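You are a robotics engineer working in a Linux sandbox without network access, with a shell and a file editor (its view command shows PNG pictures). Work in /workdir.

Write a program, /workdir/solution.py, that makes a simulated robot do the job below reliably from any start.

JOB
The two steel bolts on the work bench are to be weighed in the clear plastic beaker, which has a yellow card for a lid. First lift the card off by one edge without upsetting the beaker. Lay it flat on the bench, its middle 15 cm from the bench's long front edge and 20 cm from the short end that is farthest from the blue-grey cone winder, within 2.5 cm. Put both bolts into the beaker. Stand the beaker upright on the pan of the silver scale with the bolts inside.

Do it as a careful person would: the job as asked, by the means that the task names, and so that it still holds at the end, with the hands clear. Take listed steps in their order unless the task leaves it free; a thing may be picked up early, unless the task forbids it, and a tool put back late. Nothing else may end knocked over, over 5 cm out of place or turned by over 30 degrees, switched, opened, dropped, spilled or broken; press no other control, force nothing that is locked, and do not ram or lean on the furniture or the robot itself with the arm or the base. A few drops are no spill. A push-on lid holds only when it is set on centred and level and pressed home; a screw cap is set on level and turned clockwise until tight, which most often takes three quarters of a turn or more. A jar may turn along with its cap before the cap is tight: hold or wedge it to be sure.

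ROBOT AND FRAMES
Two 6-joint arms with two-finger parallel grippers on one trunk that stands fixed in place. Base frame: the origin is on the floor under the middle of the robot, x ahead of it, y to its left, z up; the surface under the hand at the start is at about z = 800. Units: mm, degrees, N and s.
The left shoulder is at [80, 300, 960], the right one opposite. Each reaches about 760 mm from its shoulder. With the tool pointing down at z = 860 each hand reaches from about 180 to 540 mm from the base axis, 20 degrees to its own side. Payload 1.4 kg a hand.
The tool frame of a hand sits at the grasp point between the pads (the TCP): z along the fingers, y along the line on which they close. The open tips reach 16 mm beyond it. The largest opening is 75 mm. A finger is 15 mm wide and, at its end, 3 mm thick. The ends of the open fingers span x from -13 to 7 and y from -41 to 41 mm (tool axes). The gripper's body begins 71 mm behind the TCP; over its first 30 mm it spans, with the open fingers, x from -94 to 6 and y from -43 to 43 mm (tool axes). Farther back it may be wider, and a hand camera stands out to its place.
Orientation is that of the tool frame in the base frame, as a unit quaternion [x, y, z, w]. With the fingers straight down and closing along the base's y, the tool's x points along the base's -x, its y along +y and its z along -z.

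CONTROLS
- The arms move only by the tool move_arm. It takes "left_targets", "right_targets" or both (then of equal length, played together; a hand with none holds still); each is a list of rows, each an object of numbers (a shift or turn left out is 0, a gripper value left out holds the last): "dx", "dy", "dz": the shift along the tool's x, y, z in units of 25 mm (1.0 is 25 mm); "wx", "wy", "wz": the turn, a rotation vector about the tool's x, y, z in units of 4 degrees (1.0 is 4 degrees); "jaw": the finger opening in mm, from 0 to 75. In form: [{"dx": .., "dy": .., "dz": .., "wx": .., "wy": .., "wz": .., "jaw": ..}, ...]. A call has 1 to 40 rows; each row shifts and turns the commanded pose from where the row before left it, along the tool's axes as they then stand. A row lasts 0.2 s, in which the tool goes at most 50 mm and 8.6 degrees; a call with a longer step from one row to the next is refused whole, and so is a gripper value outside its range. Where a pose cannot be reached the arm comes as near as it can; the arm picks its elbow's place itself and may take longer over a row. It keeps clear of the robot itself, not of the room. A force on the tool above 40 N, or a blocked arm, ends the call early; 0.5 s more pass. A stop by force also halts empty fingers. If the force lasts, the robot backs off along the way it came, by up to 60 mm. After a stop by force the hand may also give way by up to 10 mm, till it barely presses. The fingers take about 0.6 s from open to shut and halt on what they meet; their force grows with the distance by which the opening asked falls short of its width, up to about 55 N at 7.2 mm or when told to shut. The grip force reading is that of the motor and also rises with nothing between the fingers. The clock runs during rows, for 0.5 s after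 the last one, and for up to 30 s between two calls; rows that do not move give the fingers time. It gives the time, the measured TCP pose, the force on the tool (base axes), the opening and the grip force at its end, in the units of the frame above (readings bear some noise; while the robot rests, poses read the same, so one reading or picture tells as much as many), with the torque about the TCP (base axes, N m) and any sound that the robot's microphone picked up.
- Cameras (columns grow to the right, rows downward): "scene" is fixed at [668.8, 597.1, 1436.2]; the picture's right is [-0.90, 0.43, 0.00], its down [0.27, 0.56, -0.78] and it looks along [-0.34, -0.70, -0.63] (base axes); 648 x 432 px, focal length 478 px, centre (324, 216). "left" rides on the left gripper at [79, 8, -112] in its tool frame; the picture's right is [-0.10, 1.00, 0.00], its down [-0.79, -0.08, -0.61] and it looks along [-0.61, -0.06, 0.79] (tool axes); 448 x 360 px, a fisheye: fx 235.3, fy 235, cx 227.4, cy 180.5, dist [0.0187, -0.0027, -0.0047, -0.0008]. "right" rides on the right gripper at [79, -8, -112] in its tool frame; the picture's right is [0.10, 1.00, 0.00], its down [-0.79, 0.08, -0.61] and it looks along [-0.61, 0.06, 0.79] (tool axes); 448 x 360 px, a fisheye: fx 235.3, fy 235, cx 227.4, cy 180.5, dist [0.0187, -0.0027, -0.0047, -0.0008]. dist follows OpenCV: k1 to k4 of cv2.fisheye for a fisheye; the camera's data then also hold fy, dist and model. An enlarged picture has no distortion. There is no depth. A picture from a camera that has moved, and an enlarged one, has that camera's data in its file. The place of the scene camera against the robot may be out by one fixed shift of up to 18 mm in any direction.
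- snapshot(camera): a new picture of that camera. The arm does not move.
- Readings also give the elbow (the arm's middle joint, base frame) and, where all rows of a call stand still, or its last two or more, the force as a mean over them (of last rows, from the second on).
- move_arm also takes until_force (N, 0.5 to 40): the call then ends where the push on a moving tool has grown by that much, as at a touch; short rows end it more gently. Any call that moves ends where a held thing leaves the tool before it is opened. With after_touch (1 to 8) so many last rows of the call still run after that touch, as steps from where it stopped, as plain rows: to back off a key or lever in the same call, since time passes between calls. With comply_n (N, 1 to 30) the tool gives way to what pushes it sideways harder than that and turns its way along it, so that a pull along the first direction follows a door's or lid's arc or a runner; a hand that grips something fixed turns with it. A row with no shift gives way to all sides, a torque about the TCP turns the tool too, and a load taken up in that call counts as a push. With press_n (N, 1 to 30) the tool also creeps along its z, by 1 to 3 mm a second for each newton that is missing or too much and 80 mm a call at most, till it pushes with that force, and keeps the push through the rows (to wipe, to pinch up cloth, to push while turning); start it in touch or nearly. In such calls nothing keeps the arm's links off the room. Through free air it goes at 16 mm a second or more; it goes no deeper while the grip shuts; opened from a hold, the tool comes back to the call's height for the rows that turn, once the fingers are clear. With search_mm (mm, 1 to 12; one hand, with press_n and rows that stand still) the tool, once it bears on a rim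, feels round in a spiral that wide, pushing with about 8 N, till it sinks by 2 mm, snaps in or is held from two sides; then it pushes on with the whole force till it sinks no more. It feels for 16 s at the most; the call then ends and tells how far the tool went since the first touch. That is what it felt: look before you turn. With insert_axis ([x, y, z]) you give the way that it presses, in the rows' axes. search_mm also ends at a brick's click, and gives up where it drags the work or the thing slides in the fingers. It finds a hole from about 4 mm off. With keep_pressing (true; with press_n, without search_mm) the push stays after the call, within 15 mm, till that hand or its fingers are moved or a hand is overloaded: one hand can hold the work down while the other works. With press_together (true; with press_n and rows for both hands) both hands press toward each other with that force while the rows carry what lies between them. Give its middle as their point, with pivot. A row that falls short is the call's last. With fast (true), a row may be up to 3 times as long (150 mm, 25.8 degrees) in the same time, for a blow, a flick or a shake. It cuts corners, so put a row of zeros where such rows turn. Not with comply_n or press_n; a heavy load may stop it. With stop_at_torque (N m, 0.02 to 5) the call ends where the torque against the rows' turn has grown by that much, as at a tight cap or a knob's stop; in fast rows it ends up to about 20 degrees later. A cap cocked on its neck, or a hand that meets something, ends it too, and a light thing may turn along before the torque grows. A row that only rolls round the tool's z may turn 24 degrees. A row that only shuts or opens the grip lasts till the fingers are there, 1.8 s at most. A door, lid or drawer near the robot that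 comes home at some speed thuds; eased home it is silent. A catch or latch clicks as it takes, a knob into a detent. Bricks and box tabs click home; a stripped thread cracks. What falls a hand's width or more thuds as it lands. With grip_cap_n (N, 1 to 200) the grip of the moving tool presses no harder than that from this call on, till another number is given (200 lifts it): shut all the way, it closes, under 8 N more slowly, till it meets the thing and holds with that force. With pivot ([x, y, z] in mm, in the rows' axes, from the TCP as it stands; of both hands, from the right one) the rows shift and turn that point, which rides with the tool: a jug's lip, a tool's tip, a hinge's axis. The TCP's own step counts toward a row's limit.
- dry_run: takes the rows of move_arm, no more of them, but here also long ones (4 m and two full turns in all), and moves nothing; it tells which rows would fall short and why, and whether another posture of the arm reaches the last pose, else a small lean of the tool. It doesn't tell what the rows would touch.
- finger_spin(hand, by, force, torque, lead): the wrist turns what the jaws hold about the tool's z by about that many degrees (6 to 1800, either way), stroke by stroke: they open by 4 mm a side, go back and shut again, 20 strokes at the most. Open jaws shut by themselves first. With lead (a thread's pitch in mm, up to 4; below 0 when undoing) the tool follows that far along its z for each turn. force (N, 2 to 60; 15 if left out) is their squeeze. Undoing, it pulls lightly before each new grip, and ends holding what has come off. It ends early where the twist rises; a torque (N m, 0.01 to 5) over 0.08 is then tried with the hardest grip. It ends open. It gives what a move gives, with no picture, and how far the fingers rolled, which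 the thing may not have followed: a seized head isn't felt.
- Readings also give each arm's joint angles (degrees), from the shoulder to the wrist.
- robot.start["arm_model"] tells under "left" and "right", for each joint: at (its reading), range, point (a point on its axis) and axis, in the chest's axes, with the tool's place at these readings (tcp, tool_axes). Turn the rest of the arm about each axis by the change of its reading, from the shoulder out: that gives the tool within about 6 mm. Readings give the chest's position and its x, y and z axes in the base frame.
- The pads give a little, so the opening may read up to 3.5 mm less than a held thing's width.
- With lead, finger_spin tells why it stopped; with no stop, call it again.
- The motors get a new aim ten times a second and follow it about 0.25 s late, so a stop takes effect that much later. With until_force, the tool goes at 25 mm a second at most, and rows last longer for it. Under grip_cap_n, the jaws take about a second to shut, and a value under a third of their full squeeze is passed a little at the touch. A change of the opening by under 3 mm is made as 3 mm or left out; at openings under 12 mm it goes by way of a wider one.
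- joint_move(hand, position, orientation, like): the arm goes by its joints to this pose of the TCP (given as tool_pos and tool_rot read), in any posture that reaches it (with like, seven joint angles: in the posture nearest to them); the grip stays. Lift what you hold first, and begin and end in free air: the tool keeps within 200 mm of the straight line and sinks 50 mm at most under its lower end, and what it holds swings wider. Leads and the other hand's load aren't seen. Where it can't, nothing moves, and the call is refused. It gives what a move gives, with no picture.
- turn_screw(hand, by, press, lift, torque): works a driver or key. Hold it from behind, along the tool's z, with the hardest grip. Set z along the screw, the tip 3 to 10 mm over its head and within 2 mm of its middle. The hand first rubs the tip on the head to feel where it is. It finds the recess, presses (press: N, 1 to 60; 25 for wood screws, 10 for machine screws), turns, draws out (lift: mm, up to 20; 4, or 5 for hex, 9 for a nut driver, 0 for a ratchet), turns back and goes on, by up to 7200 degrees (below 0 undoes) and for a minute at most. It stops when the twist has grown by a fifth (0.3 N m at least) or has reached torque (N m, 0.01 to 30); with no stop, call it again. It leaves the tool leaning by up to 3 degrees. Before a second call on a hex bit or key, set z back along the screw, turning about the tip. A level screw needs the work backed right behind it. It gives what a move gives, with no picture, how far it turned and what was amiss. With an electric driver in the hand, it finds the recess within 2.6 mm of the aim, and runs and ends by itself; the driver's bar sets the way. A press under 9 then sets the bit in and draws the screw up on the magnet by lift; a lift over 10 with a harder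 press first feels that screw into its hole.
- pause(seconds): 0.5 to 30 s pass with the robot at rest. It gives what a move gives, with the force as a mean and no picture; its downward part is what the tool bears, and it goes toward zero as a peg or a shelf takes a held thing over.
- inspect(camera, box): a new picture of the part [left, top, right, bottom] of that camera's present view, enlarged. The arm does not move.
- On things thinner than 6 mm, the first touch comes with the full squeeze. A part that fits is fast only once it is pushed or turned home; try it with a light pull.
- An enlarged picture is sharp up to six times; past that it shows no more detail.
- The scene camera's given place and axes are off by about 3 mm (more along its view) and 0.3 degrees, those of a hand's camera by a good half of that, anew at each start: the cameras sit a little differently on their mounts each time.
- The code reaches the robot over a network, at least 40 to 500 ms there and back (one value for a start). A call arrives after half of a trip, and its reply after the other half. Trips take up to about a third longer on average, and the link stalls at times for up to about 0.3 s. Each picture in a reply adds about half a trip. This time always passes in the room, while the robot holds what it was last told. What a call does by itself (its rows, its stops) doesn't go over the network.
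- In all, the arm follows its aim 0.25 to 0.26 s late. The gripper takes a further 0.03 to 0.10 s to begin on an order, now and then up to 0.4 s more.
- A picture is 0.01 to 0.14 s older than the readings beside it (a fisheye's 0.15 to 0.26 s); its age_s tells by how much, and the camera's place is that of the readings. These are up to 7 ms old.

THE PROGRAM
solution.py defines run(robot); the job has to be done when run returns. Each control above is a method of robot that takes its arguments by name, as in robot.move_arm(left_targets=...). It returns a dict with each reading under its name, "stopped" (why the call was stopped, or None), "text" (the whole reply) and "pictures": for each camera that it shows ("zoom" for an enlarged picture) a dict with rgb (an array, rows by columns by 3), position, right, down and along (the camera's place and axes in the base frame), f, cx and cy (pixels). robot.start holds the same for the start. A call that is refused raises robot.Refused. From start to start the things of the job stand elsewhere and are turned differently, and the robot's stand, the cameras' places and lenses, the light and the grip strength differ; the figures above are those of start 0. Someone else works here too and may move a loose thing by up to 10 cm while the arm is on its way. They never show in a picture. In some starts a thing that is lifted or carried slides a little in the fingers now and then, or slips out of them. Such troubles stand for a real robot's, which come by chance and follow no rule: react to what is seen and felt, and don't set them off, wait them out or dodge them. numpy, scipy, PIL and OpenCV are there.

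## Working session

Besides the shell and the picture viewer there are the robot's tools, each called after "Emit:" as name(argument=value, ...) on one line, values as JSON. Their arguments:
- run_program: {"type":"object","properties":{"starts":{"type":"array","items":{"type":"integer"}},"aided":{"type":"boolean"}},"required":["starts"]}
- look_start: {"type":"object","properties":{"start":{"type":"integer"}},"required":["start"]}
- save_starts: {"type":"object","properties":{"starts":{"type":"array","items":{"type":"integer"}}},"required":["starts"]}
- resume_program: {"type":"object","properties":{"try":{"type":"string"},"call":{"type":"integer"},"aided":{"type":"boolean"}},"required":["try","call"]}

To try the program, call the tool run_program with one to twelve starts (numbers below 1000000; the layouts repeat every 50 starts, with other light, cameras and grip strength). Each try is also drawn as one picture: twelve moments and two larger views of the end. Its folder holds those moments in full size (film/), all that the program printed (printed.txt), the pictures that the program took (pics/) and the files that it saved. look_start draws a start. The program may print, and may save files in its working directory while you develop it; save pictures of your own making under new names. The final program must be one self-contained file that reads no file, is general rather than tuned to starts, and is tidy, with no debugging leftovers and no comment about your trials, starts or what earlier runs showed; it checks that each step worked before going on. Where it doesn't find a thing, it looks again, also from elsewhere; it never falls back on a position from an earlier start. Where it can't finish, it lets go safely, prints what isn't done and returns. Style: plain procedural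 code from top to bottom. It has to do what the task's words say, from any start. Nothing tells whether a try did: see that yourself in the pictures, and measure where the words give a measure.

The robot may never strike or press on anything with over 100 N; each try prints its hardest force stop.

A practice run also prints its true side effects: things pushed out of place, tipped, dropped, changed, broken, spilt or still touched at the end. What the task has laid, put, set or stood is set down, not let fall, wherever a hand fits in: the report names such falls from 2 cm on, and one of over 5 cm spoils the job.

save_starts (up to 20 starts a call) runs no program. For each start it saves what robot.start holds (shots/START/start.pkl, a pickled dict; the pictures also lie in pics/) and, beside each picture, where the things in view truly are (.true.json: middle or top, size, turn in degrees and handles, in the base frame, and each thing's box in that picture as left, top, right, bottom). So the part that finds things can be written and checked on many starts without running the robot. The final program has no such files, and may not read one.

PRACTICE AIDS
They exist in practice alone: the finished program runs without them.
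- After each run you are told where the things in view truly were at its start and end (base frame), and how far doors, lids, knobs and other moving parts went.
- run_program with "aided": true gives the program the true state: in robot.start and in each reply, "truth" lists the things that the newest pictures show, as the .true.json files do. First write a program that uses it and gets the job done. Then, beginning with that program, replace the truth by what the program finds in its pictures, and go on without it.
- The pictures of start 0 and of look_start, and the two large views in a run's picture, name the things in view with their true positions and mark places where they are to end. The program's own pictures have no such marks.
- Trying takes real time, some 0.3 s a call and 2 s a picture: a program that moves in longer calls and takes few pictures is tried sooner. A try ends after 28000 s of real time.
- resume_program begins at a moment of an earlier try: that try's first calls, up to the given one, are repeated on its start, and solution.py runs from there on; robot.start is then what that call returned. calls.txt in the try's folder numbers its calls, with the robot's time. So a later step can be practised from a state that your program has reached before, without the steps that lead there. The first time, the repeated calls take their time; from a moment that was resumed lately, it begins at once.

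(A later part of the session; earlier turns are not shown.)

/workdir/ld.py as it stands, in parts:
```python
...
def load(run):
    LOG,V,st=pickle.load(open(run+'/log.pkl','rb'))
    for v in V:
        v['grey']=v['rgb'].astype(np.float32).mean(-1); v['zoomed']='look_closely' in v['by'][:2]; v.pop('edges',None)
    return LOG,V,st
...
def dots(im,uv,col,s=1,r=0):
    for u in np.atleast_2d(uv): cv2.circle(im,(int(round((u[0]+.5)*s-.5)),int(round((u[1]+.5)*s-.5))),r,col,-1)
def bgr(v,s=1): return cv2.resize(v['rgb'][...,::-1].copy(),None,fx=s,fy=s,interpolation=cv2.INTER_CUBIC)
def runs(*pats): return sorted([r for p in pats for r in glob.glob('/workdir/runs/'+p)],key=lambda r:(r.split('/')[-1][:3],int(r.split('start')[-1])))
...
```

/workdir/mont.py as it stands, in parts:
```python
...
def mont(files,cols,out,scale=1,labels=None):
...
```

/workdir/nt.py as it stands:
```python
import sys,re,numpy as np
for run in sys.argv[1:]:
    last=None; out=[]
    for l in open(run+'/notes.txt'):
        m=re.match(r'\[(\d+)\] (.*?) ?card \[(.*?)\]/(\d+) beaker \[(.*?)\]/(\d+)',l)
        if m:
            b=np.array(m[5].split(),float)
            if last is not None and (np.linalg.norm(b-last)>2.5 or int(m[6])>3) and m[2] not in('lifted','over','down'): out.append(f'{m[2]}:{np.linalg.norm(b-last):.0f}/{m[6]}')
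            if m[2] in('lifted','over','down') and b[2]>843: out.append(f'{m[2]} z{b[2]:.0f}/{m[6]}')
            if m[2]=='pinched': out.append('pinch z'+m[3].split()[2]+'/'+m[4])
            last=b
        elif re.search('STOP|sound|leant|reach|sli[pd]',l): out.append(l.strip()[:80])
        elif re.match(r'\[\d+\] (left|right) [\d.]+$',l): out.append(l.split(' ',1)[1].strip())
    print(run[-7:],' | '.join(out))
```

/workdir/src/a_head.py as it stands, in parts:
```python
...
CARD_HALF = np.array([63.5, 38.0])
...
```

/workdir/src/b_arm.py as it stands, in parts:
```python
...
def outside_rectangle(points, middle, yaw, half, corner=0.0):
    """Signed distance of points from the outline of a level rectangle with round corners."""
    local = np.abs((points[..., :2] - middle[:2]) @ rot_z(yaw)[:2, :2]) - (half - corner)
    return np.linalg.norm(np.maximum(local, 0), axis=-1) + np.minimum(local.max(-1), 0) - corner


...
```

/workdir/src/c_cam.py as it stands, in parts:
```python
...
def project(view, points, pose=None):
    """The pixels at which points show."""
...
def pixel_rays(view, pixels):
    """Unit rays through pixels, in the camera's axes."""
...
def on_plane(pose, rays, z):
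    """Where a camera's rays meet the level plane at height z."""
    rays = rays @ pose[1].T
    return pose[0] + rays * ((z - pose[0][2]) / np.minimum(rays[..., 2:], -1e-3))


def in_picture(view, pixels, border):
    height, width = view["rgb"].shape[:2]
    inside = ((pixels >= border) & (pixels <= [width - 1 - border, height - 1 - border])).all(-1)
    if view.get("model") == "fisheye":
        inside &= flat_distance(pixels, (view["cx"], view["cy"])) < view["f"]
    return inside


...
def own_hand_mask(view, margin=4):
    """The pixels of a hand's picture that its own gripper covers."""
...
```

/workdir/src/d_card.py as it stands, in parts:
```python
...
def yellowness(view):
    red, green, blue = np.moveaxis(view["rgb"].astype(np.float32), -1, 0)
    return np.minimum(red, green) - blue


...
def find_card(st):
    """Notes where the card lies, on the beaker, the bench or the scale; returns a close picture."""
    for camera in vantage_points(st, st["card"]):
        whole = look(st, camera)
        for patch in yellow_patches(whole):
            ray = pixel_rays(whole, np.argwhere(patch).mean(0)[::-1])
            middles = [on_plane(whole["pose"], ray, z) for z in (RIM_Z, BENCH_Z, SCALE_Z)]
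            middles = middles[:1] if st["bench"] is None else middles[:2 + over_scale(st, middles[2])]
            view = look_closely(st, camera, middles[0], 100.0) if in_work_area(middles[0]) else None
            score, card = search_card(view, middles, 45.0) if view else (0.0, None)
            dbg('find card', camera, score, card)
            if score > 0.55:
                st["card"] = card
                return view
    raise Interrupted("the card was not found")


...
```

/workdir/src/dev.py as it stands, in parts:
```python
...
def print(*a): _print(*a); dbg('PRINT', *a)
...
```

View /workdir/runs/020_start26/film.png

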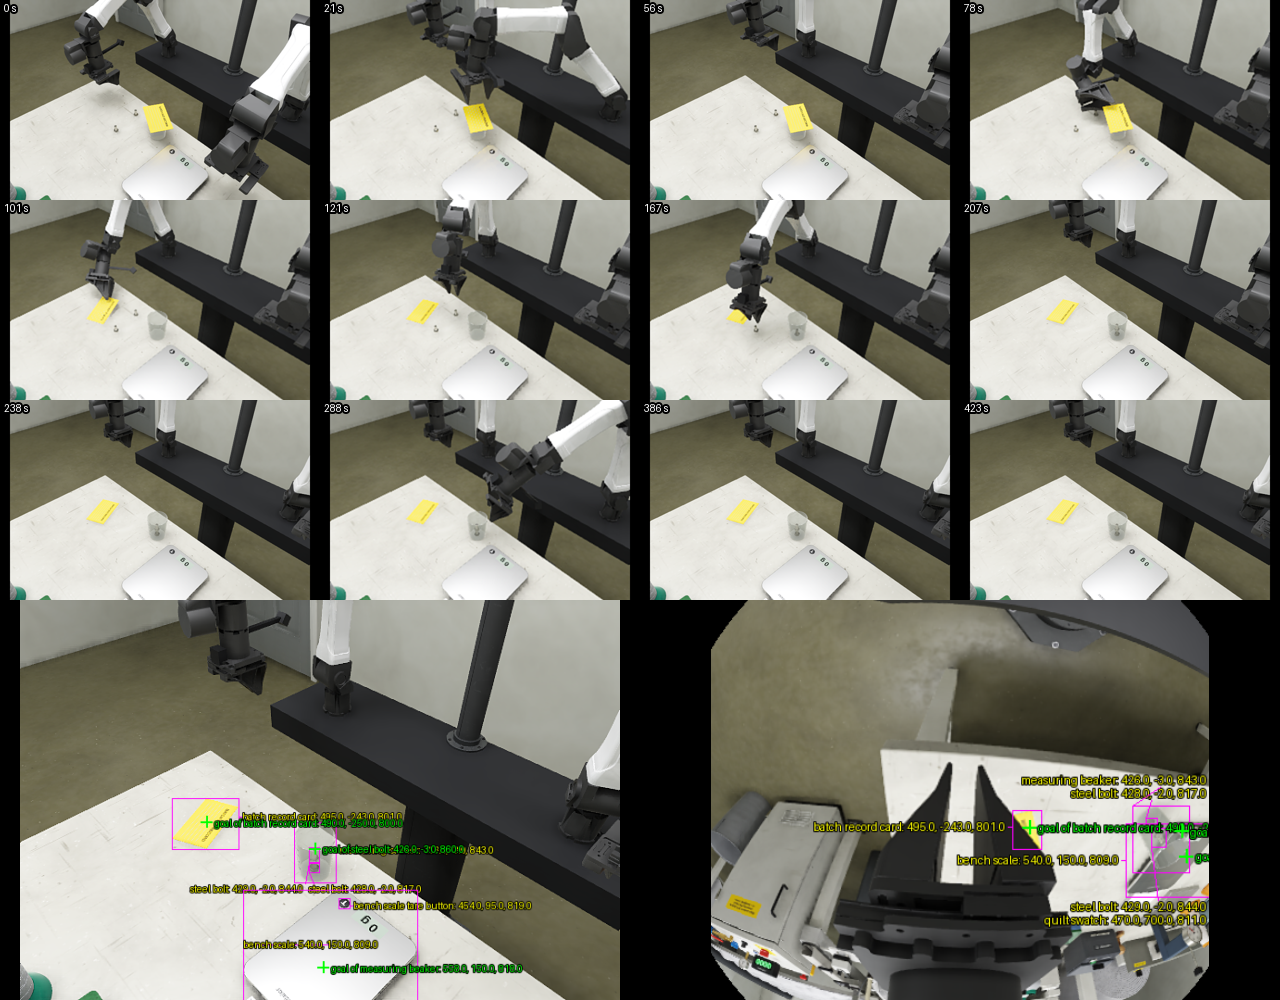

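```bash
cd /workdir && cat ld.py mont.py rp.py; grep -h calib runs/020_start*/notes.txt runs/014_start*/notes.txt | cut -c1-330
```

```text
import pickle,glob,sys,time,os,numpy as np,cv2
from mont import mont
np.set_printoptions(precision=1,suppress=True,linewidth=200)
for f in sorted(glob.glob('/workdir/src/[a-h]_*.py')): exec(open(f).read())
def load(run):
    LOG,V,st=pickle.load(open(run+'/log.pkl','rb'))
    for v in V:
        v['grey']=v['rgb'].astype(np.float32).mean(-1); v['zoomed']='look_closely' in v['by'][:2]; v.pop('edges',None)
    return LOG,V,st
def ring(c,r,z,n=90):
    a=np.linspace(0,2*np.pi,n); return np.stack([c[0]+r*np.cos(a),c[1]+r*np.sin(a),np.full(n,z)],-1)
def dots(im,uv,col,s=1,r=0):
    for u in np.atleast_2d(uv): cv2.circle(im,(int(round((u[0]+.5)*s-.5)),int(round((u[1]+.5)*s-.5))),r,col,-1)
def bgr(v,s=1): return cv2.resize(v['rgb'][...,::-1].copy(),None,fx=s,fy=s,interpolation=cv2.INTER_CUBIC)
def runs(*pats): return sorted([r for p in pats for r in glob.glob('/workdir/runs/'+p)],key=lambda r:(r.split('/')[-1][:3],int(r.split('start')[-1])))
def crop(v,p,rad,size=150):
    c=project(v,p); h=v['f']*rad/np.linalg.norm(p-v['pose'][0]); s=size/(2*h)
    M=np.array([[s,0,size/2-s*c[0]],[0,s,size/2-s*c[1]]]); return cv2.warpAffine(v['rgb'][...,::-1].copy(),M,(size,size),flags=cv2.INTER_CUBIC),M
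def T(v,st,name): return [dict(t,centre=np.array(t['centre'])+st['off']) for t in v['truth'][name]]
def draw(im,v,S,M=None,col=(0,0,255)):
    e=project(v,S)
    if M is not None: e=e@M[:,:2].T+M[:,2]
    for a,b in e: cv2.line(im,tuple((a*16).astype(int).tolist()),tuple(((a*.4+b*.6)*16).astype(int).tolist()),col,1,cv2.LINE_AA,4)
    return im
import sys,cv2,numpy as np
def mont(files,cols,out,scale=1,labels=None):
    ims=[cv2.imread(f) if isinstance(f,str) else f for f in files]
    h=max(i.shape[0] for i in ims);w=max(i.shape[1] for i in ims)
    rows=(len(ims)+cols-1)//cols
    M=np.zeros((rows*h,cols*w,3),np.uint8)
    for k,i in enumerate(ims):
        i=i.copy()
        cv2.putText(i,str(labels[k] if labels else k),(3,14),0,0.5,(0,0,255),1)
        M[k//cols*h:k//cols*h+i.shape[0],k%cols*w:k%cols*w+i.shape[1]]=i
    if scale!=1: M=cv2.resize(M,None,fx=scale,fy=scale,interpolation=cv2.INTER_AREA if scale<1 else cv2.INTER_CUBIC)
    cv2.imwrite(out,M)
if __name__=='__main__':
    mont(sys.argv[3:],int(sys.argv[2]),sys.argv[1],labels=[f.split('/')[-1][:-4] for f in sys.argv[3:]])
# python3 rp.py RUN FIRST LAST [chunk] : solution.py replays the moves of calls FIRST+1..LAST in chunks, printing truth
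import pickle,sys
run,a,b=sys.argv[1],int(sys.argv[2]),int(sys.argv[3]); ch=int(sys.argv[4]) if len(sys.argv)>4 else 40
LOG=pickle.load(open('/workdir/runs/%s/log.pkl'%run,'rb'))[0]
C=[]
for i in range(a,b):
    n,k,r=LOG[i]
    if n=='move_arm':
        key=[x for x in k if 'targets' in x][0]
        for j in range(0,len(k[key]),ch): C.append((i+1,key,dict(k,**{key:k[key][j:j+ch]})))
open('/workdir/solution.py','w').write('C='+repr(C)+'''
def run(robot):
    for i,key,k in C:
        r=robot.move_arm(**k); h=key[:-8]
        z=robot.snapshot(camera='scene')
        print(i,[int(x) for x in r[h+'_tool_pos']],r[h+'_width'],' '.join('%s %s/%s/%d'%(t['name'].split()[-1],[int(x) for x in t['centre']],t.get('tilt'),t['yaw']) for t in z['truth'] if t['name'].split()[-1] in ('card','beaker')))
''')
[32] calib 0.1 [117, 64] [663.6  -7.7 885.9   5.6] [ 341.7 -354.1    0.3] [ 0.3 -0.1 -0.1 -0.3  1.2 -1.5  0.2  1.1 -0.6  1.7  2.1 -2.2 -0.2  0.1 -0. ] [ 0.1 -0.1 -0.3  3.1 -0.2 -1.5 -0.2 -0.9 -0.8  1.9 -0.1 -0.1  0.  -0.2  0. ] [  4.1 -17.2   2.4   0.2   0.1  -0.3]
[32] calib 0.1 [108, 98] [592.7 -44.7 885.7  63.8] [ 297.1 -401.8    0.1] [ 0.1 -0.  -0.8  2.9 -1.7 -2.8  1.1  2.6 -2.   1.8 -0.3 -0.5  0.1 -0.2  0. ] [ 0.7 -0.   2.  -1.2  1.8 -6.1 -0.9 -2.7 -0.7 -0.4  1.5  0.3  0.  -0.2  0. ] [-8.7  1.   1.3 -0.3 -0.1  0.2]
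[32] calib 0.08 [91, 106] [504.   10.  885.5  55.9] [ 240.3 -351.3    0.1] [-0.7  0.1 -0.3  1.1 -2.1 -2.1 -0.1 -0.  -0.1  0.6 -0.6 -1.6  0.1 -0.2  0.2] [-0.  -0.4  0.2 -0.6  0.2 -1.   0.1 -0.  -1.2 -0.7  0.3  4.8 -0.  -0.   0. ] [-2.2  6.1  6.9  0.2  0.2  0.3]
[32] calib 0.14 [228, 89] [424.4   2.1 887.3  60.6] [ 345.6 -442.2    0.9] [  0.2 -14.8   0.2  18.2  -1.   -0.9   1.5 -47.3  -1.7   9.9  -1.6  -9.1   0.1  -1.9   0. ] [ 0.1  0.2  0.3  4.8 -1.9 -4.4 -1.3  5.   0.8 -0.4  0.1  0.3  0.1  0.   0.1] [-4.4  2.9  1.7  0.5  0.4  0.7]
[32] calib 0.1 [205, 30] [423.8  48.7 885.5 127.6] [ 294.1 -404.1    0.2] [-0.2 -0.  -0.2  1.6 -1.8  0.8  0.1  1.4  0.7 -2.2 -0.6  0.   0.1  0.1  0.2] [ 0.3 -0.1  0.1 -3.5  0.2 -2.3 -0.2 -1.2 -1.6 -0.5 -0.8  1.4  0.1 -0.3 -0. ] [ 16.1 -10.2   5.4   0.1   0.3   0.1]
[32] calib 0.08 [129, 116] [446.  -52.6 886.   10.6] [ 292.9 -451.9    0.1] [-0.4 -0.  -0.4 -1.9 -2.  -2.3 -0.2  0.4 -0.4  1.1 -0.5 -1.4 -0.   0.2  0. ] [ 0.  -0.1  0.2  1.2  1.5  0.3  0.2 -0.4 -1.7  1.8 -0.7 -2.   0.1  0.  -0. ] [2.7 0.2 2.5 0.2 0.5 0.1]
[32] calib 0.07 [99, 41] [499.5  95.9 885.8 147.5] [ 296.2 -352.9    0.2] [ 0.3 -0.   0.3  1.4 -1.1  0.4  0.1  1.4 -0.3  2.2 -0.8 -3.8  0.1 -0.   0.1] [-0.4 -0.1  0.1  2.1 -0.1 -3.5 -0.1 -1.2 -4.9  3.2  0.7  0.2  0.2 -0.1 -0.1] [-2.7 -7.6 -0.   0.   0.2  0.2]
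[32] calib 0.09 [116, 103] [ 592.4 -128.   887.    80.3] [ 342.8 -450.3    0. ] [ 0.4 -0.  -0.   0.4  1.   1.1  0.8 -0.3 -2.   2.7 -1.  -0.8  0.1 -0.1  0. ] [ 0.1  0.   0.6 -0.6  1.7  2.2 -0.8  0.3 -1.2  2.6 -1.  -1.3  0.  -0.1 -0. ] [-4.  -1.7  9.1  0.1  0.3  0.2]
[32] calib 0.08 [92, 84] [525.7 -15.  885.8 122.8] [ 243.3 -405.     0.2] [-0.1  0.   1.5 -0.1 -0.7  0.4 -0.4  0.6 -1.6  1.3 -0.3 -3.4  0.1  0.   0.2] [-0.1 -0.2  0.  -1.7  0.6  0.3  0.4 -0.6 -1.4  0.5  0.3 -0.4 -0.2 -0.1 -0.1] [ 4.   0.1  1.3 -0.   0.2 -0. ]
[32] calib 0.09 [102, 37] [556.3  94.5 885.7  49.8] [ 243.4 -359.7    0.2] [ 0.1 -0.  -0.2  1.8 -0.8  1.4  0.3  1.6 -0.7  0.2 -0.8 -0.5  0.3  0.1  0.2] [ 0.2 -0.  -0.2 -1.4  1.1 -3.2 -0.4 -1.4 -1.6 -0.8 -0.6  1.8 -0.  -0.1 -0.2] [15.1 -4.5  1.5 -0.1  0.5 -0. ]
[32] calib 0.08 [100, 91] [618.7 -44.1 885.5   2.6] [ 298.4 -404.4    0.5] [ 0.2 -0.1 -0.1  2.4 -0.8 -0.8  0.1  0.2 -0.5 -1.3 -1.   0.4 -0.1 -0.3  0. ] [-0.5  0.1 -0.   4.  -0.5  0.9 -0.2 -0.1 -0.6 -0.7 -0.3  3.   0.  -0.  -0.2] [20.6 -4.9  1.8  0.   0.2  0.6]
[32] calib 0.09 [121, 69] [532.1  10.2 885.4 171.4] [ 298.  -409.     0.6] [-0.4  0.2 -0.4  3.5 -2.4 -1.5  0.2  1.5 -0.5 -1.2  1.   0.7  0.1 -0.  -0. ] [ 0.2 -0.1  0.2 -4.1  0.9 -3.1 -0.2 -1.7 -1.1 -1.3 -1.3  0.3 -0.  -0.3  0. ] [ 2.2  3.2  3.7  0.  -0.1  0.9]
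[32] calib 0.12 [160, 106] [542.3 -10.3 886.   90.6] [ 345.2 -401.9    0.5] [-0.  -0.  -0.3  4.3 -0.7  1.1  0.5  2.1 -1.3  0.8  0.9 -0.9  0.1  0.1  0. ] [ 0.2 -0.1 -0.  -1.2  0.  -4.1 -0.5 -1.9 -0.6  2.4 -0.7  1.2 -0.  -0.3 -0.1] [14.6 -1.8  8.4 -0.1  0.1  0.6]
[32] calib 0.08 [236, 83] [443.8  -7.4 886.   90.5] [ 340.2 -453.4   -0.5] [ 0.3  0.   0.6  1.3  0.8  1.2 -0.1  0.7 -0.7 -2.6 -1.5  2.3  0.2 -0.1  0.2] [-0.1 -0.1  1.5 -0.7  0.2 -1.1  0.  -0.8 -1.5  2.8 -0.7 -0.6  0.  -0.1 -0. ] [14.   4.8  0.4 -0.1  0.1 -0.5]
[32] calib 0.1 [106, 104] [475.4 -56.2 885.8 164.4] [ 293.3 -450.     0. ] [ 0.2 -0.1 -0.   3.3 -0.2 -1.6  0.3  0.6 -0.5 -1.2 -0.7 -0.   0.1 -0.   0.1] [-0.  -0.   0.8  0.8  0.5 -0.2 -0.3 -0.7 -0.5  1.8 -0.8 -1.2  0.1 -0.1  0.1] [ 8.6  3.   6.7 -0.   0.2  0.1]
[32] calib 0.09 [183, 91] [465.3 -67.3 886.1 173.5] [ 340.8 -451.6   -0.2] [ 0.1 -0.2 -0.   2.9 -0.8  3.2  0.2  1.5 -1.4 -0.4  0.3 -0.7  0.2  0.1  0.2] [-0.1 -0.   1.2  1.3 -1.9 -1.6 -0.2 -1.2 -0.5  2.7  2.3 -3.1  0.  -0.1 -0. ] [  7.8 -13.6   2.4   0.1   0.4   0.2]
[32] calib 0.1 [106, 45] [632.   28.4 885.5  55.8] [ 291.  -403.8    0.3] [ 0.3 -0.3  0.1 -0.4  0.7  3.   0.   0.9 -4.2  1.8  0.7 -2.   0.1  0.1  0.1] [-0.2 -0.2 -0.2  3.8 -2.   2.5 -0.1 -0.8 -0.6  1.1  0.3  4.5  0.2 -0.2  0. ] [ 6.8 -7.5  2.1  0.1  0.4  0.1]
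[32] calib 0.1 [114, 62] [570.2  72.9 885.5 167.1] [ 242.2 -352.2    0.3] [ 0.1 -0.7  0.1 -0.4 -1.   1.4  0.3  0.4 -0.1  0.9 -0.5 -2.4  0.1  0.   0. ] [-0.   0.1 -0.1  2.1  0.1 -1.4 -0.4 -0.4 -3.3  4.4 -0.8 -5.3 -0.2 -0.1 -0.1] [25.9  1.5  0.   0.   0.3  0.3]
[32] calib 0.08 [119, 109] [461.2  -3.7 885.9 160.7] [ 292.  -399.7   -0.2] [ 0.1 -0.1  0.2  4.1 -0.9 -1.6  0.2  0.9 -0.9  1.9 -1.  -0.4  0.1  0.   0. ] [ 0.1 -0.   0.2  1.6  1.8 -1.5 -0.1 -0.8 -0.9  0.4 -0.6 -1.8  0.  -0.1  0.1] [-2.3 -1.8 -1.2 -0.  -0.  -0. ]
[32] calib 0.07 [153, 114] [462.6  10.5 885.5   2.2] [ 292.7 -399.2   -0.4] [ 0.3 -0.1  1.2  2.5  0.8 -1.2  0.3  1.3 -0.6  2.1 -0.8 -3.4  0.  -0.   0.1] [ 0.3 -0.1  0.3 -2.6  2.8 -4.  -0.3 -1.4 -0.2  2.6 -0.7 -1.6 -0.   0.  -0.1] [15.   6.   5.4  0.   0.2 -0.7]
[32] calib 0.1 [96, 83] [677.9 -63.5 886.1 167. ] [ 344.1 -453.3   -0.2] [-0.   1.2  0.1  3.3 -2.2  0.5 -0.5  0.7 -0.5 -0.5 -0.7  1.6 -0.2 -0.1 -0. ] [-0.4  0.   0.1  2.1  1.2 -1.4  0.4 -0.8 -1.4  0.4 -0.9 -1.9  0.1 -0.1 -0.1] [17.9 14.3 10.4 -0.4 -0.  -0.1]
[32] calib 0.08 [96, 93] [643.5 -61.  885.7 109.1] [ 293.4 -452.7    0.3] [ 0.3 -0.3 -0.2 -0.5  1.3 -0.4  0.4  1.4 -0.7 -1.2 -0.9  3.6 -0.1  0.  -0. ] [-0.  -0.1 -0.2 -2.6  0.8 -5.5 -0.5 -1.4 -2.2  0.8  2.2 -0.8  0.  -0.2  0.1] [15.3  1.9 11.5 -0.1  0.1  0.2]
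```

```bash
cd /workdir && cat > k1.py <<'E'
from ld import *
LOG,V,st=load(sys.argv[1])
ims=[];lab=[]
for v in V:
    if 'card_rays' not in v: continue
    im=bgr(v); 
    card=st['card']
    for rays,col in [(v['card_rays'],(0,0,255))]+[(r,(255,0,0)) for r in v['edge_rays']]:
        if len(rays): dots(im,project(v,v['pose'][0]+100*rays@v['pose'][1].T),col,1,1)
    for s,p in v['tips']: dots(im,p,(0,255,0),1,2)
    ims.append(cv2.resize(im,(448,int(448*im.shape[0]/im.shape[1])))); lab.append('%s %d'%(v['camera'],len(v['card_rays'])))
mont(ims,4,'v/k1.png',0.75,lab)
E
python3 k1.py runs/020_start26
```

```text
start26 
```

View /workdir/v/k1.png

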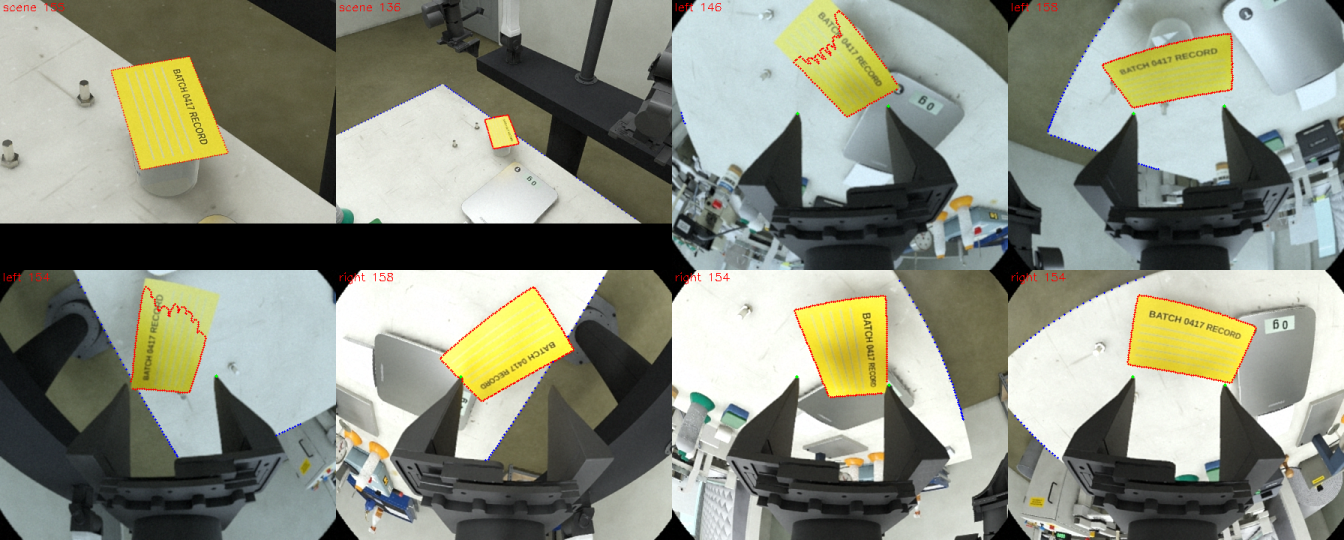

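```bash
cd /workdir && cat > k2.py <<'E'
from ld import *
import multiprocessing as mp
def wb(v):
    rgb=v['rgb'].astype(np.float32); b=rgb[...,2]
    white=rgb[b>=np.percentile(b,85)].mean(0)
    return rgb*(220/white),white
def one(r):
    LOG,V,st=load(r); out=[]
    C=[v for v in V if 'card_rays' in v]
    if not C: return []
    try: n=[l for l in open(r+'/notes.txt') if 'find card' in l][0]
    except Exception: return []
    card=np.array([float(x) for x in n[n.rindex('[')+1:n.rindex(']')].split()])
    for v in C:
        img,white=wb(v); y=np.minimum(img[...,0],img[...,1])-img[...,2]
        H,W=y.shape; px=np.stack(np.meshgrid(np.arange(W),np.arange(H)),-1)
        P=on_plane(v['pose'],pixel_rays(v,px),card[2]); d=outside_rectangle(P,card,card[3],CARD_HALF)
        hand=own_hand_mask(v); ins=(d<-9)&~hand&in_picture(v,px,2)&(img[...,1]>130)
        ring=(d>12)&(d<90)&~hand&in_picture(v,px,2)
        if ins.sum()<50: continue
        y0=yellowness(v)
        out.append((r[-11:],v['camera'],white,np.percentile(y0[ins]/v['rgb'][...,1][ins],1),np.percentile(y[ins],1),np.percentile((y/img[...,1])[ins],1),np.percentile((img[...,1]/img[...,0])[ins],1),np.percentile(y[ring],99),np.percentile(y0[ring],99)))
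    return out
R=runs('01[3-9]_*','020_*')
with mp.Pool(os.cpu_count()) as p: O=[o for l in p.map(one,R) for o in l]
A=np.array([o[3:] for o in O]); np.set_printoptions(precision=2)
print(len(O),os.cpu_count()); print(np.percentile(A,[0,1,5,50,95,99,100],axis=0))
for o in sorted(O,key=lambda o:o[4])[:8]: print(o[:3],np.array(o[3:]))
for o in sorted(O,key=lambda o:-o[7])[:8]: print(o[:3],np.array(o[3:]))
E
python3 k2.py
```

```text
/workdir/k2.py:22: RuntimeWarning: divide by zero encountered in divide
  out.append((r[-11:],v['camera'],white,np.percentile(y0[ins]/v['rgb'][...,1][ins],1),np.percentile(y[ins],1),np.percentile((y/img[...,1])[ins],1),np.percentile((img[...,1]/img[...,0])[ins],1),np.percentile(y[ring],99),np.percentile(y0[ring],99)))
/workdir/k2.py:22: RuntimeWarning: invalid value encountered in divide
  out.append((r[-11:],v['camera'],white,np.percentile(y0[ins]/v['rgb'][...,1][ins],1),np.percentile(y[ins],1),np.percentile((y/img[...,1])[ins],1),np.percentile((img[...,1]/img[...,0])[ins],1),np.percentile(y[ring],99),np.percentile(y0[ring],99)))
/workdir/k2.py:22: RuntimeWarning: invalid value encountered in divide
  out.append((r[-11:],v['camera'],white,np.percentile(y0[ins]/v['rgb'][...,1][ins],1),np.percentile(y[ins],1),np.percentile((y/img[...,1])[ins],1),np.percentile((img[...,1]/img[...,0])[ins],1),np.percentile(y[ring],99),np.percentile(y0[ring],99)))
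/workdir/k2.py:22: RuntimeWarning: divide by zero encountered in divide
  out.append((r[-11:],v['camera'],white,np.percentile(y0[ins]/v['rgb'][...,1][ins],1),np.percentile(y[ins],1),np.percentile((y/img[...,1])[ins],1),np.percentile((img[...,1]/img[...,0])[ins],1),np.percentile(y[ring],99),np.percentile(y0[ring],99)))
multiprocessing.pool.RemoteTraceback: 
"""
Traceback (most recent call last):
  File "/workdir/k2.py", line 8, in one
    LOG,V,st=load(r); out=[]
             ~~~~^^^
  File "/workdir/ld.py", line 6, in load
    LOG,V,st=pickle.load(open(run+'/log.pkl','rb'))
                         ~~~~^^^^^^^^^^^^^^^^^^^^^
FileNotFoundError: [Errno 2] No such file or directory: '/workdir/runs/015_start15/log.pkl'
"""

The above exception was the direct cause of the following exception:

Traceback (most recent call last):
  File "/workdir/k2.py", line 25, in <module>
    with mp.Pool(os.cpu_count()) as p: O=[o for l in p.map(one,R) for o in l]
                                                     ~~~~~^^^^^^^
FileNotFoundError: [Errno 2] No such file or directory: '/workdir/runs/015_start15/log.pkl'
```

```bash
cd /workdir && sed -i "s/^def runs(\*pats): return sorted(\[r for p in pats for r in glob.glob('\/workdir\/runs\/'+p)\]/def runs(*pats): return sorted([r for p in pats for r in glob.glob('\/workdir\/runs\/'+p) if os.path.exists(r+'\/log.pkl')]/" ld.py && python3 -W ignore k2.py
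```

```text
256 2
[[ -0.01  -4.35  -0.03   0.81   2.14  -2.  ]
 [  0.01  -1.79  -0.01   0.83   5.34   0.55]
 [  0.03   1.34   0.01   0.84   7.6    9.  ]
 [  0.37  70.08   0.35   0.89  17.4   22.  ]
 [  0.51  91.36   0.5    0.93  89.4   90.3 ]
 [  0.56 100.6    0.54   0.96 139.24 139.7 ]
 [  0.58 104.8    0.55   0.97 154.64 151.  ]]
('020_start28', 'scene', array([229.7 , 215.42, 208.08], dtype=float32)) [ 0.03 -4.35 -0.03  0.95 22.28 24.  ]
('019_start28', 'scene', array([229.7 , 215.42, 208.08], dtype=float32)) [ 0.04 -3.86 -0.03  0.95 22.24 24.  ]
('014_start21', 'left', array([248.75, 241.98, 234.74], dtype=float32)) [ 0.03 -2.67 -0.01  0.9  13.89 19.  ]
('020_start33', 'scene', array([222.45, 221.59, 214.36], dtype=float32)) [ 0.03 -1.07 -0.    0.92 16.88 21.  ]
('020_start33', 'left', array([228.3 , 224.94, 219.82], dtype=float32)) [ 0.02 -0.77 -0.    0.9  59.73 65.  ]
('014_start16', 'left', array([200.86, 195.5 , 186.49], dtype=float32)) [ 0.05 -0.68 -0.    0.89 75.16 72.96]
('020_start33', 'right', array([229.71, 228.74, 230.78], dtype=float32)) [-0.01 -0.22 -0.    0.86 29.47 30.  ]
('020_start33', 'left', array([229.5 , 225.91, 220.65], dtype=float32)) [ 0.02  0.17  0.    0.86 86.37 92.  ]
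('014_start14', 'right', array([219.02, 209.63, 194.42], dtype=float32)) [  0.11   6.71   0.04   0.83 154.64 151.  ]
('014_start14', 'right', array([200.19, 190.9 , 176.32], dtype=float32)) [  0.11   5.57   0.03   0.89 152.84 137.  ]
('014_start14', 'left', array([223.23, 218.41, 208.65], dtype=float32)) [  0.07   4.33   0.02   0.87 146.48 148.  ]
('014_start14', 'left', array([238.01, 230.84, 218.28], dtype=float32)) [  0.08   5.82   0.03   0.85 133.32 143.  ]
('014_start14', 'right', array([215.36, 205.51, 190.13], dtype=float32)) [  0.11   5.79   0.03   0.86 129.85 125.  ]
('020_start33', 'right', array([234.49, 233.91, 234.98], dtype=float32)) [  0.01   2.26   0.01   0.88 128.4  136.  ]
('014_start14', 'left', array([212.13, 205.18, 193.22], dtype=float32)) [  0.09   5.93   0.03   0.89 127.99 125.  ]
('014_start18', 'left', array([200.38, 196.37, 184.61], dtype=float32)) [  0.07   3.07   0.02   0.87 104.29 100.  ]
```

```bash
cd /workdir && python3 - <<'E'
s=open('k2.py').read()
s=s.replace("if 'find card' in l][0]","if 'calib' in l][0]").replace("card=np.array([float(x) for x in n[n.rindex('[')+1:n.rindex(']')].split()])","card=np.array([float(x) for x in n.split('[')[3].split(']')[0].split()])")
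open('k2.py','w').write(s)
E
python3 -W ignore k2.py
```

```text
256 2
[[ -0.11  -0.3   -0.     0.81   1.69  -4.  ]
 [  0.15  29.93   0.16   0.83   3.32   0.  ]
 [  0.23  39.71   0.19   0.85   6.81   6.  ]
 [  0.43  79.37   0.41   0.89  14.31  19.  ]
 [  0.55  97.3    0.52   0.93  27.42  31.  ]
 [  0.58 108.96   0.55   0.95  68.17  53.3 ]
 [  0.58 113.2    0.56   0.97  98.43  87.  ]]
('019_start26', 'left', array([202.81, 222.79, 227.24], dtype=float32)) [-0.11 -0.3  -0.    0.88 98.43 87.  ]
('020_start29', 'scene', array([245.47, 223.98, 212.35], dtype=float32)) [ 0.21 24.    0.16  0.87 11.58 19.  ]
('020_start33', 'scene', array([222.45, 221.59, 214.36], dtype=float32)) [ 0.17 28.19  0.13  0.92  8.3  13.  ]
('014_start18', 'scene', array([230.8 , 224.11, 214.63], dtype=float32)) [ 0.19 31.35  0.15  0.93 13.14 19.  ]
('018_start24', 'scene', array([194.5 , 184.98, 169.37], dtype=float32)) [ 0.27 35.25  0.17  0.92 10.37 18.  ]
('020_start24', 'scene', array([194.5 , 184.98, 169.37], dtype=float32)) [ 0.27 35.25  0.17  0.92 10.37 18.  ]
('013_start12', 'scene', array([213.57, 215.8 , 218.55], dtype=float32)) [ 0.19 35.37  0.2   0.89 13.74 13.  ]
('020_start25', 'scene', array([224.17, 215.34, 204.83], dtype=float32)) [ 0.21 35.74  0.17  0.92 10.58 16.  ]
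('019_start26', 'left', array([202.81, 222.79, 227.24], dtype=float32)) [-0.11 -0.3  -0.    0.88 98.43 87.  ]
('019_start26', 'left', array([190.56, 209.46, 213.44], dtype=float32)) [ 0.28 74.98  0.35  0.87 92.95 75.  ]
('020_start26', 'left', array([190.56, 209.46, 213.41], dtype=float32)) [ 0.26 71.12  0.34  0.87 89.89 72.  ]
('020_start26', 'left', array([202.9 , 222.9 , 227.36], dtype=float32)) [ 0.23 64.31  0.31  0.88 50.4  33.  ]
('014_start15', 'scene', array([254.77, 254.62, 248.03], dtype=float32)) [ 0.42 88.03  0.4   0.92 31.13 38.  ]
('018_start15', 'scene', array([254.77, 254.62, 248.03], dtype=float32)) [ 0.42 88.03  0.4   0.92 31.13 38.  ]
('019_start26', 'scene', array([206.17, 208.24, 199.24], dtype=float32)) [ 0.23 41.34  0.2   0.92 28.64 30.  ]
('020_start26', 'scene', array([206.17, 208.24, 199.24], dtype=float32)) [ 0.23 41.34  0.2   0.92 28.64 30.  ]
```

```bash
cd /workdir && cat > k3.py <<'E'
from ld import *
LOG,V,st=load(sys.argv[1])
for i in range(int(sys.argv[2]),int(sys.argv[3])):
    n,k,r=LOG[i]
    if n!='move_arm': continue
    key=[x for x in k if 'targets' in x][0]; h=key[:-8]
    print(i+1,h[0],len(k[key]),np.array(r[h+'_tool_pos']),r[h+'_width'],np.array(r[h+'_joint angles']),np.array(r[h+'_ft_force']))
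E
python3 k3.py runs/020_start33 95 108; python3 k3.py runs/020_start33 123 146; python3 - <<'E'
import sys; sys.argv=['']
exec(open('/workdir/ld.py').read())
LOG,V,st=load('runs/020_start33')
print(LOG[104][2]['text'][:600])
ims=[bgr(v) for v in V if 'sight_bolt' in v['by']]
mont(ims,5,'v/k3.png',0.6)
E
```

```text
start33 [94] beaker slide 2.0 0.34 0.21 | [105] right hand out of reach, approached as far as the arm can: row 1 (row 1: t | [105] PRINT Looking again: a pose was out of reach | [356] beaker slide 1.0 0.29 0.25
start33 [94] beaker slide 2.0 0.34 0.21 | [105] right hand out of reach, approached as far as the arm can: row 1 (row 1: t | [105] PRINT Looking again: a pose was out of reach | [356] beaker slide 1.0 0.29 0.25
time: 159.4
left_tool_pos: [267.5, 341.6, 971.5]
left_tool_rot: [0.002, 1.0, 0.002, 0.0]
left_ft_force: [1.6, 1.1, 0.2]
left_mean force: [0.63, 0.28, 0.17]
left_torque: [0.06, -0.02, -0.02]
left_width: 74.9
left_grip_force: 0.1
left_joint angles: [-9.2, -3.7, 0.0, 110.1, 73.6, 90.2, -9.4]
left_elbow: [63.1, 299.8, 1222.9]
right_tool_pos: [419.3, 51.5, 891.9]
right_tool_rot: [-0.344, 0.849, 0.146, 0.375]
right_ft_force: [-2.1, -0.6, -0.2]
right_mean force: [-1.81, -1.75, -0.16]
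right_torque: [0.06, -0.02, -0.01]
right_width: 74.9
right_grip_force: 0.0
right_joint angles: [44.7, 24.6, 0.0, 105.8Traceback (most recent call last):
  File "/workdir/k3.py", line 1, in <module>
    from ld import *
  File "/workdir/ld.py", line 4, in <module>
    for f in sorted(glob.glob('/workdir/src/[a-h]_*.py')): exec(open(f).read())
                                                           ~~~~^^^^^^^^^^^^^^^^
  File "<string>", line 11, in <module>
  File "<frozen importlib._bootstrap>", line 1420, in _handle_fromlist
    return _importlib.import_module(f'scipy.{name}')
           ~~~~~~~~~~~~~~~~~~~~~~~~^^^^^^^^^^^^^^^^^
    return _bootstrap._gcd_import(name[level:], package, level)
           ~~~~~~~~~~~~~~~~~~~~~~^^^^^^^^^^^^^^^^^^^^^^^^^^^^^^
    from ._support_alternative_backends import *
    from scipy._lib._array_api import (
        is_cupy, is_jax, scipy_namespace_for, SCIPY_ARRAY_API
    )
    from scipy._lib.array_api_compat import (
    ...<11 lines>...
    )
    from numpy import *  # noqa: F403  # pyright: ignore[reportWildcardImportFromLibrary]
    ^^^^^^^^^^^^^^^^^^^
  File "<frozen importlib._bootstrap>", line 1418, in _handle_fromlist
  File "<frozen importlib._bootstrap>", line 1420, in _handle_fromlist
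    import numpy.testing as testing
    from ._private import extbuild
    import pathlib
    from ._local import *
    import ntpath
  File "<frozen importlib._bootstrap>", line 1360, in _find_and_load
  File "<frozen importlib._bootstrap>", line 1331, in _find_and_load_unlocked
  File "<frozen importlib._bootstrap>", line 935, in _load_unlocked
  File "<frozen importlib._bootstrap>", line 1176, in exec_module
  File "<frozen ntpath>", line 172, in <module>
  File "/workdir/nt.py", line 4, in <module>
    for l in open(run+'/notes.txt'):
             ~~~~^^^^^^^^^^^^^^^^^^
FileNotFoundError: [Errno 2] No such file or directory: '95/notes.txt'
Traceback (most recent call last):
  File "/workdir/k3.py", line 1, in <module>
    from ld import *
  File "/workdir/ld.py", line 4, in <module>
    for f in sorted(glob.glob('/workdir/src/[a-h]_*.py')): exec(open(f).read())
                                                           ~~~~^^^^^^^^^^^^^^^^
  File "<string>", line 11, in <module>
  File "/workdir/nt.py", line 4, in <module>
    for l in open(run+'/notes.txt'):
             ~~~~^^^^^^^^^^^^^^^^^^
FileNotFoundError: [Errno 2] No such file or directory: '123/notes.txt'
```

View /workdir/v/k3.png

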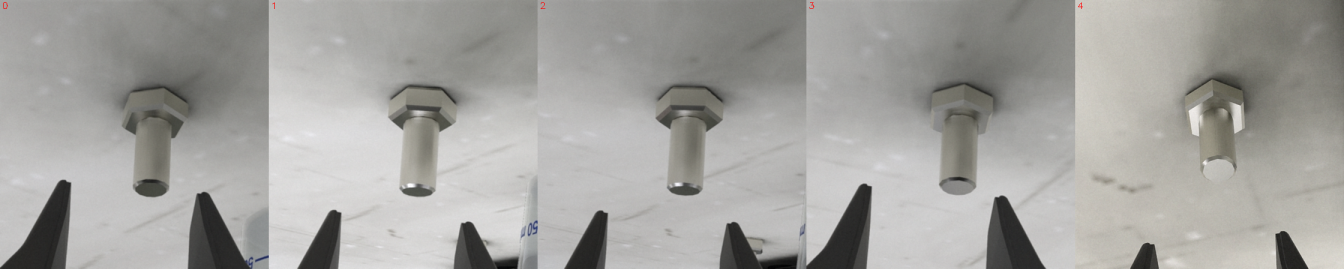

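```bash
cd /workdir && mv nt.py notes_tool.py; rm -rf __pycache__; python3 k3.py runs/020_start33 95 108; python3 k3.py runs/020_start33 123 146; python3 - <<'E'
exec(open('/workdir/ld.py').read())
LOG,V,st=load('runs/020_start33')
print(LOG[104][2]['text'][-600:]); print(LOG[104][1])
for f in st['follow']:
    if 95<f[0]<146: print(f)
E
ls runs/020_start33/film; grep -n "^14[0-3]\|^13[5-9]" runs/020_start33/calls.txt | cut -c1-100
```

```text
96 r 6 [415.8  49.4 895.8] 67.3 [ 45.1  24.1   0.  104.6   5.3  91.9   0.4] [2.9 1.  2. ]
97 r 3 [418.8  50.2 891.5] 67.3 [ 44.8  24.6   0.  105.4   3.1  91.5   0.2] [0.  0.  3.3]
98 r 1 [419.2  50.4 891.5] 67.3 [ 44.8  24.6   0.  105.6   2.7  91.6   0.2] [0. 1. 4.]
99 r 1 [418.2  51.2 891.6] 67.3 [ 44.9  24.7   0.  105.6   2.7  91.6   0.2] [0.9 0.2 3.5]
100 r 1 [419.5  50.8 891.5] 67.3 [ 44.8  24.7   0.  105.8   2.2  91.5   0.1] [-3.5 -3.2  1.2]
101 r 1 [419.5  50.9 891.9] 67.3 [ 44.8  24.6   0.  105.8   2.2  91.5   0.1] [2.8 3.4 3. ]
102 r 1 [420.1  50.  891.1] 67.3 [ 44.5  24.7   0.  105.9   2.1  91.    0.2] [0.4 1.5 4.1]
103 r 1 [419.1  50.9 891.2] 67.3 [ 44.7  24.7   0.  105.9   2.2  91.1   0.2] [-0.2 -0.5  3.8]
104 r 1 [418.7  51.3 890.9] 67.3 [ 44.8  24.7   0.  105.9   2.1  91.3   0.2] [-2.5 -3.3  3.2]
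105 r 3 [419.3  51.5 891.9] 74.9 [ 44.7  24.6   0.  105.8   2.1  91.1   0.2] [-2.1 -0.6 -0.2]
107 r 7 [376.    9.2 881.5] 74.9 [ 45.   14.7   0.  121.6  -2.3  91.8   0.3] [ 4.1  2.6 -0.2]
108 r 1 [374.9   8.8 880.9] 74.9 [ 45.1  14.7   0.  121.4  -1.8  91.7   0.3] [ 0.5  0.1 -2.3]
124 r 13 [389.  -71.1 913.4] 30.4 [ 35.4   7.5   0.  117.3  17.8  91.2  -0.3] [1.6 1.4 1.4]
125 r 3 [387.6 -68.  860.5] 30.4 [ 35.8  13.2   0.  124.    5.4  91.3   0. ] [-2.  -1.   3.3]
126 r 1 [386.8 -67.4 859.4] 30.4 [ 36.   13.3   0.  124.    5.5  91.3   0.1] [-4.3 -4.2  0.4]
127 r 1 [386.8 -67.3 859.5] 30.4 [ 36.   13.3   0.  124.    5.5  91.3   0.1] [-1.3 -2.  -0.2]
128 r 1 [386.7 -68.2 857.3] 30.4 [ 35.8  13.7   0.  123.8   5.8  91.1   0.1] [-5.5 -3.8  0.8]
129 r 1 [387.2 -68.1 858.7] 30.4 [ 35.9  13.6   0.  123.6   6.1  91.5   0.2] [-0.4  1.1 -1. ]
130 r 1 [388.  -67.8 859.7] 30.4 [ 35.8  13.6   0.  123.4   6.2  91.3   0.2] [ 3.2  2.  -0.7]
131 r 1 [387.7 -67.4 859.9] 30.4 [ 35.9  13.5   0.  123.4   6.2  91.3   0.2] [ 3.4  1.8 -2.4]
132 r 1 [388.  -68.  860.2] 30.4 [ 35.8  13.5   0.  123.4   6.3  91.3   0.2] [-0.4  0.9 -2.5]
135 r 3 [389.9 -62.2 828.9] 30.4 [ 36.3  18.4   0.  126.2  -2.4  91.5   0.5] [-0.8 -1.3  1.1]
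136 r 1 [388.  -63.2 828.4] 30.4 [ 36.4  18.3   0.  126.2  -1.8  91.5   0.5] [ 0.9  0.4 -1.8]
137 r 1 [388.5 -62.6 831.4] 30.4 [ 36.4  17.8   0.  126.2  -1.7  91.6   0.6] [ 3.9  1.9 -2.8]
138 r 1 [388.3 -62.1 831.8] 30.4 [ 36.5  17.7   0.  126.2  -1.7  91.6   0.8] [ 0.8  0.7 -2.3]
139 r 1 [388.3 -62.1 831.9] 30.4 [ 36.5  17.7   0.  126.2  -1.7  91.6   0.8] [ 1.9  0.9 -2.1]
140 r 1 [388.4 -62.3 831.8] 30.4 [ 36.5  17.7   0.  126.2  -1.7  91.6   0.7] [ 2.1  0.6 -1.7]
141 r 1 [388.4 -63.  832.1] 30.4 [ 36.5  17.6   0.  126.3  -1.6  91.8   0.7] [3.9 2.3 0.4]
142 r 1 [387.6 -63.2 831.3] 30.4 [ 36.4  17.6   0.  126.5  -1.8  91.5   0.8] [ 1.3  0.2 -0.2]
143 r 8 [388.  -62.3 831.6] 0.7 [ 36.6  17.6   0.  126.5  -2.   91.8   0.7] [ 2.1  0.8 -0.9]
145 r 3 [387.9 -62.3 831.5] 29.7 [ 36.6  17.6   0.  126.5  -2.   91.8   0.7] [ 1.3 -0.2 -1. ]
146 r 13 [384.7 -65.3 910.4] 29.7 [ 36.4   7.8   0.  117.7  17.2  91.5   0.6] [ 0.2 -0.2 -2.9]
_rot: [-0.344, 0.849, 0.146, 0.375]
right_ft_force: [-2.1, -0.6, -0.2]
right_mean force: [-1.81, -1.75, -0.16]
right_torque: [0.06, -0.02, -0.01]
right_width: 74.9
right_grip_force: 0.0
right_joint angles: [44.7, 24.6, 0.0, 105.8, 2.1, 91.1, 0.2]
right_elbow: [152.0, -208.8, 1200.2]
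right hand out of reach, approached as far as the arm can: row 1 (row 1: the arm can't take that pose from this posture; short by 0.0 mm and 3.0 degrees)
right joints allow a turn about the tool's z of: [120.0, -120.0]
chest position: [0.0, 0.1, 960.0]
chest axes: [[1.0, 0.0, 0.0], [0.0, 1.0, 0.0], [0.0, 0.0, 1.0]]
{'right_targets': [{'dx': 0.0, 'dy': 0.0, 'dz': 0.0, 'wx': 0.0, 'wy': 0.0, 'wz': 0.0, 'jaw': 75.0}, {'dx': 0.0, 'dy': 0.0, 'dz': 0.0, 'wx': 0.0, 'wy': 0.0, 'wz': 0.0}, {'dx': 0.0, 'dy': 0.0, 'dz': 0.0, 'wx': 0.0, 'wy': 0.0, 'wz': 0.0}]}
(96, 6, array([ -0.3,   1.2, -30.6]), array([-0.5,  0.5, -1.2]))
(97, 3, array([ 0.5, -0.5, -7.8]), array([2.3, 1.7, 3.3]))
(98, 1, array([-2.3, -1.7, -3.3]), array([3. , 1.6, 3.2]))
(99, 1, array([-3. , -1.6, -3.2]), array([1.6, 2.8, 3.3]))
(100, 1, array([-1.6, -2.8, -3.3]), array([2.3, 3.1, 3.1]))
(101, 1, array([-2.3, -3.1, -3.1]), array([1.8, 3.7, 3.5]))
(102, 1, array([-1.8, -3.7, -3.5]), array([2.7, 2.5, 2.7]))
(103, 1, array([-2.7, -2.5, -2.7]), array([2.7, 2.4, 2.8]))
(104, 1, array([-2.7, -2.4, -2.8]), array([2.5, 2.6, 2.5]))
(107, 7, array([-35.7, -34. ,   8.8]), array([ -7.9,  -8.5, -18.7]))
(108, 1, array([ 7.9,  8.5, 18.7]), array([ -9.1,  -8.9, -19.2]))
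(109, 1, array([ 9.1,  8.9, 19.2]), array([ -8. ,  -9.6, -19.1]))
(110, 1, array([ 8. ,  9.6, 19.1]), array([ -8.1,  -9.6, -18.7]))
(111, 1, array([ 8.1,  9.6, 18.7]), array([ -8. ,  -9.6, -18.9]))
(112, 1, array([ 8. ,  9.6, 18.9]), array([ -8.2,  -9.2, -18.9]))
(113, 1, array([ 8.2,  9.2, 18.9]), array([ -8.5,  -8.8, -18.9]))
(114, 1, array([ 8.5,  8.8, 18.9]), array([ -8.6,  -8.7, -18.8]))
(125, 3, array([  6.9,  11. , -36. ]), array([ -8.2,  -8. , -16.9]))
(126, 1, array([ 8.2,  8. , 16.9]), array([ -9. ,  -7.4, -18. ]))
(127, 1, array([ 9. ,  7.4, 18. ]), array([ -9. ,  -7.3, -17.9]))
(128, 1, array([ 9. ,  7.3, 17.9]), array([ -9.2,  -8.2, -19.9]))
(129, 1, array([ 9.2,  8.2, 19.9]), array([ -8.7,  -8.2, -18.5]))
(130, 1, array([ 8.7,  8.2, 18.5]), array([ -7.9,  -7.8, -17.6]))
(131, 1, array([ 7.9,  7.8, 17.6]), array([ -8.1,  -7.4, -17.4]))
(132, 1, array([ 8.1,  7.4, 17.4]), array([ -7.9,  -8. , -17. ]))
(135, 3, array([  5.3,  10.8, -17.9]), array([ -3.2,  -5.1, -13.7]))
(136, 1, array([ 3.2,  5.1, 13.7]), array([ -5.1,  -6.1, -14. ]))
(137, 1, array([ 5.1,  6.1, 14. ]), array([ -4.6,  -5.5, -11.1]))
(138, 1, array([ 4.6,  5.5, 11.1]), array([ -4.8,  -5. , -10.8]))
(139, 1, array([ 4.8,  5. , 10.8]), array([ -4.8,  -5. , -10.7]))
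(140, 1, array([ 4.8,  5. , 10.7]), array([ -4.7,  -5.2, -10.8]))
(141, 1, array([ 4.7,  5.2, 10.8]), array([ -4.7,  -5.9, -10.5]))
(142, 1, array([ 4.7,  5.9, 10.5]), array([ -5.5,  -6.1, -11.2]))
00_0s.png
01_33s.png
02_60s.png
03_84s.png
04_117s.png
05_165s.png
06_219s.png
07_290s.png
08_381s.png
09_429s.png
10_484s.png
11_501s.png
135:135 195.4 s move_arm
136:136 196.3 s move_arm
137:137 197.3 s move_arm
138:138 198.2 s move_arm
139:139 199.2 s move_arm
140:140 200.2 s move_arm
141:141 201.1 s move_arm
142:142 202.1 s move_arm
143:143 205.8 s move_arm
```

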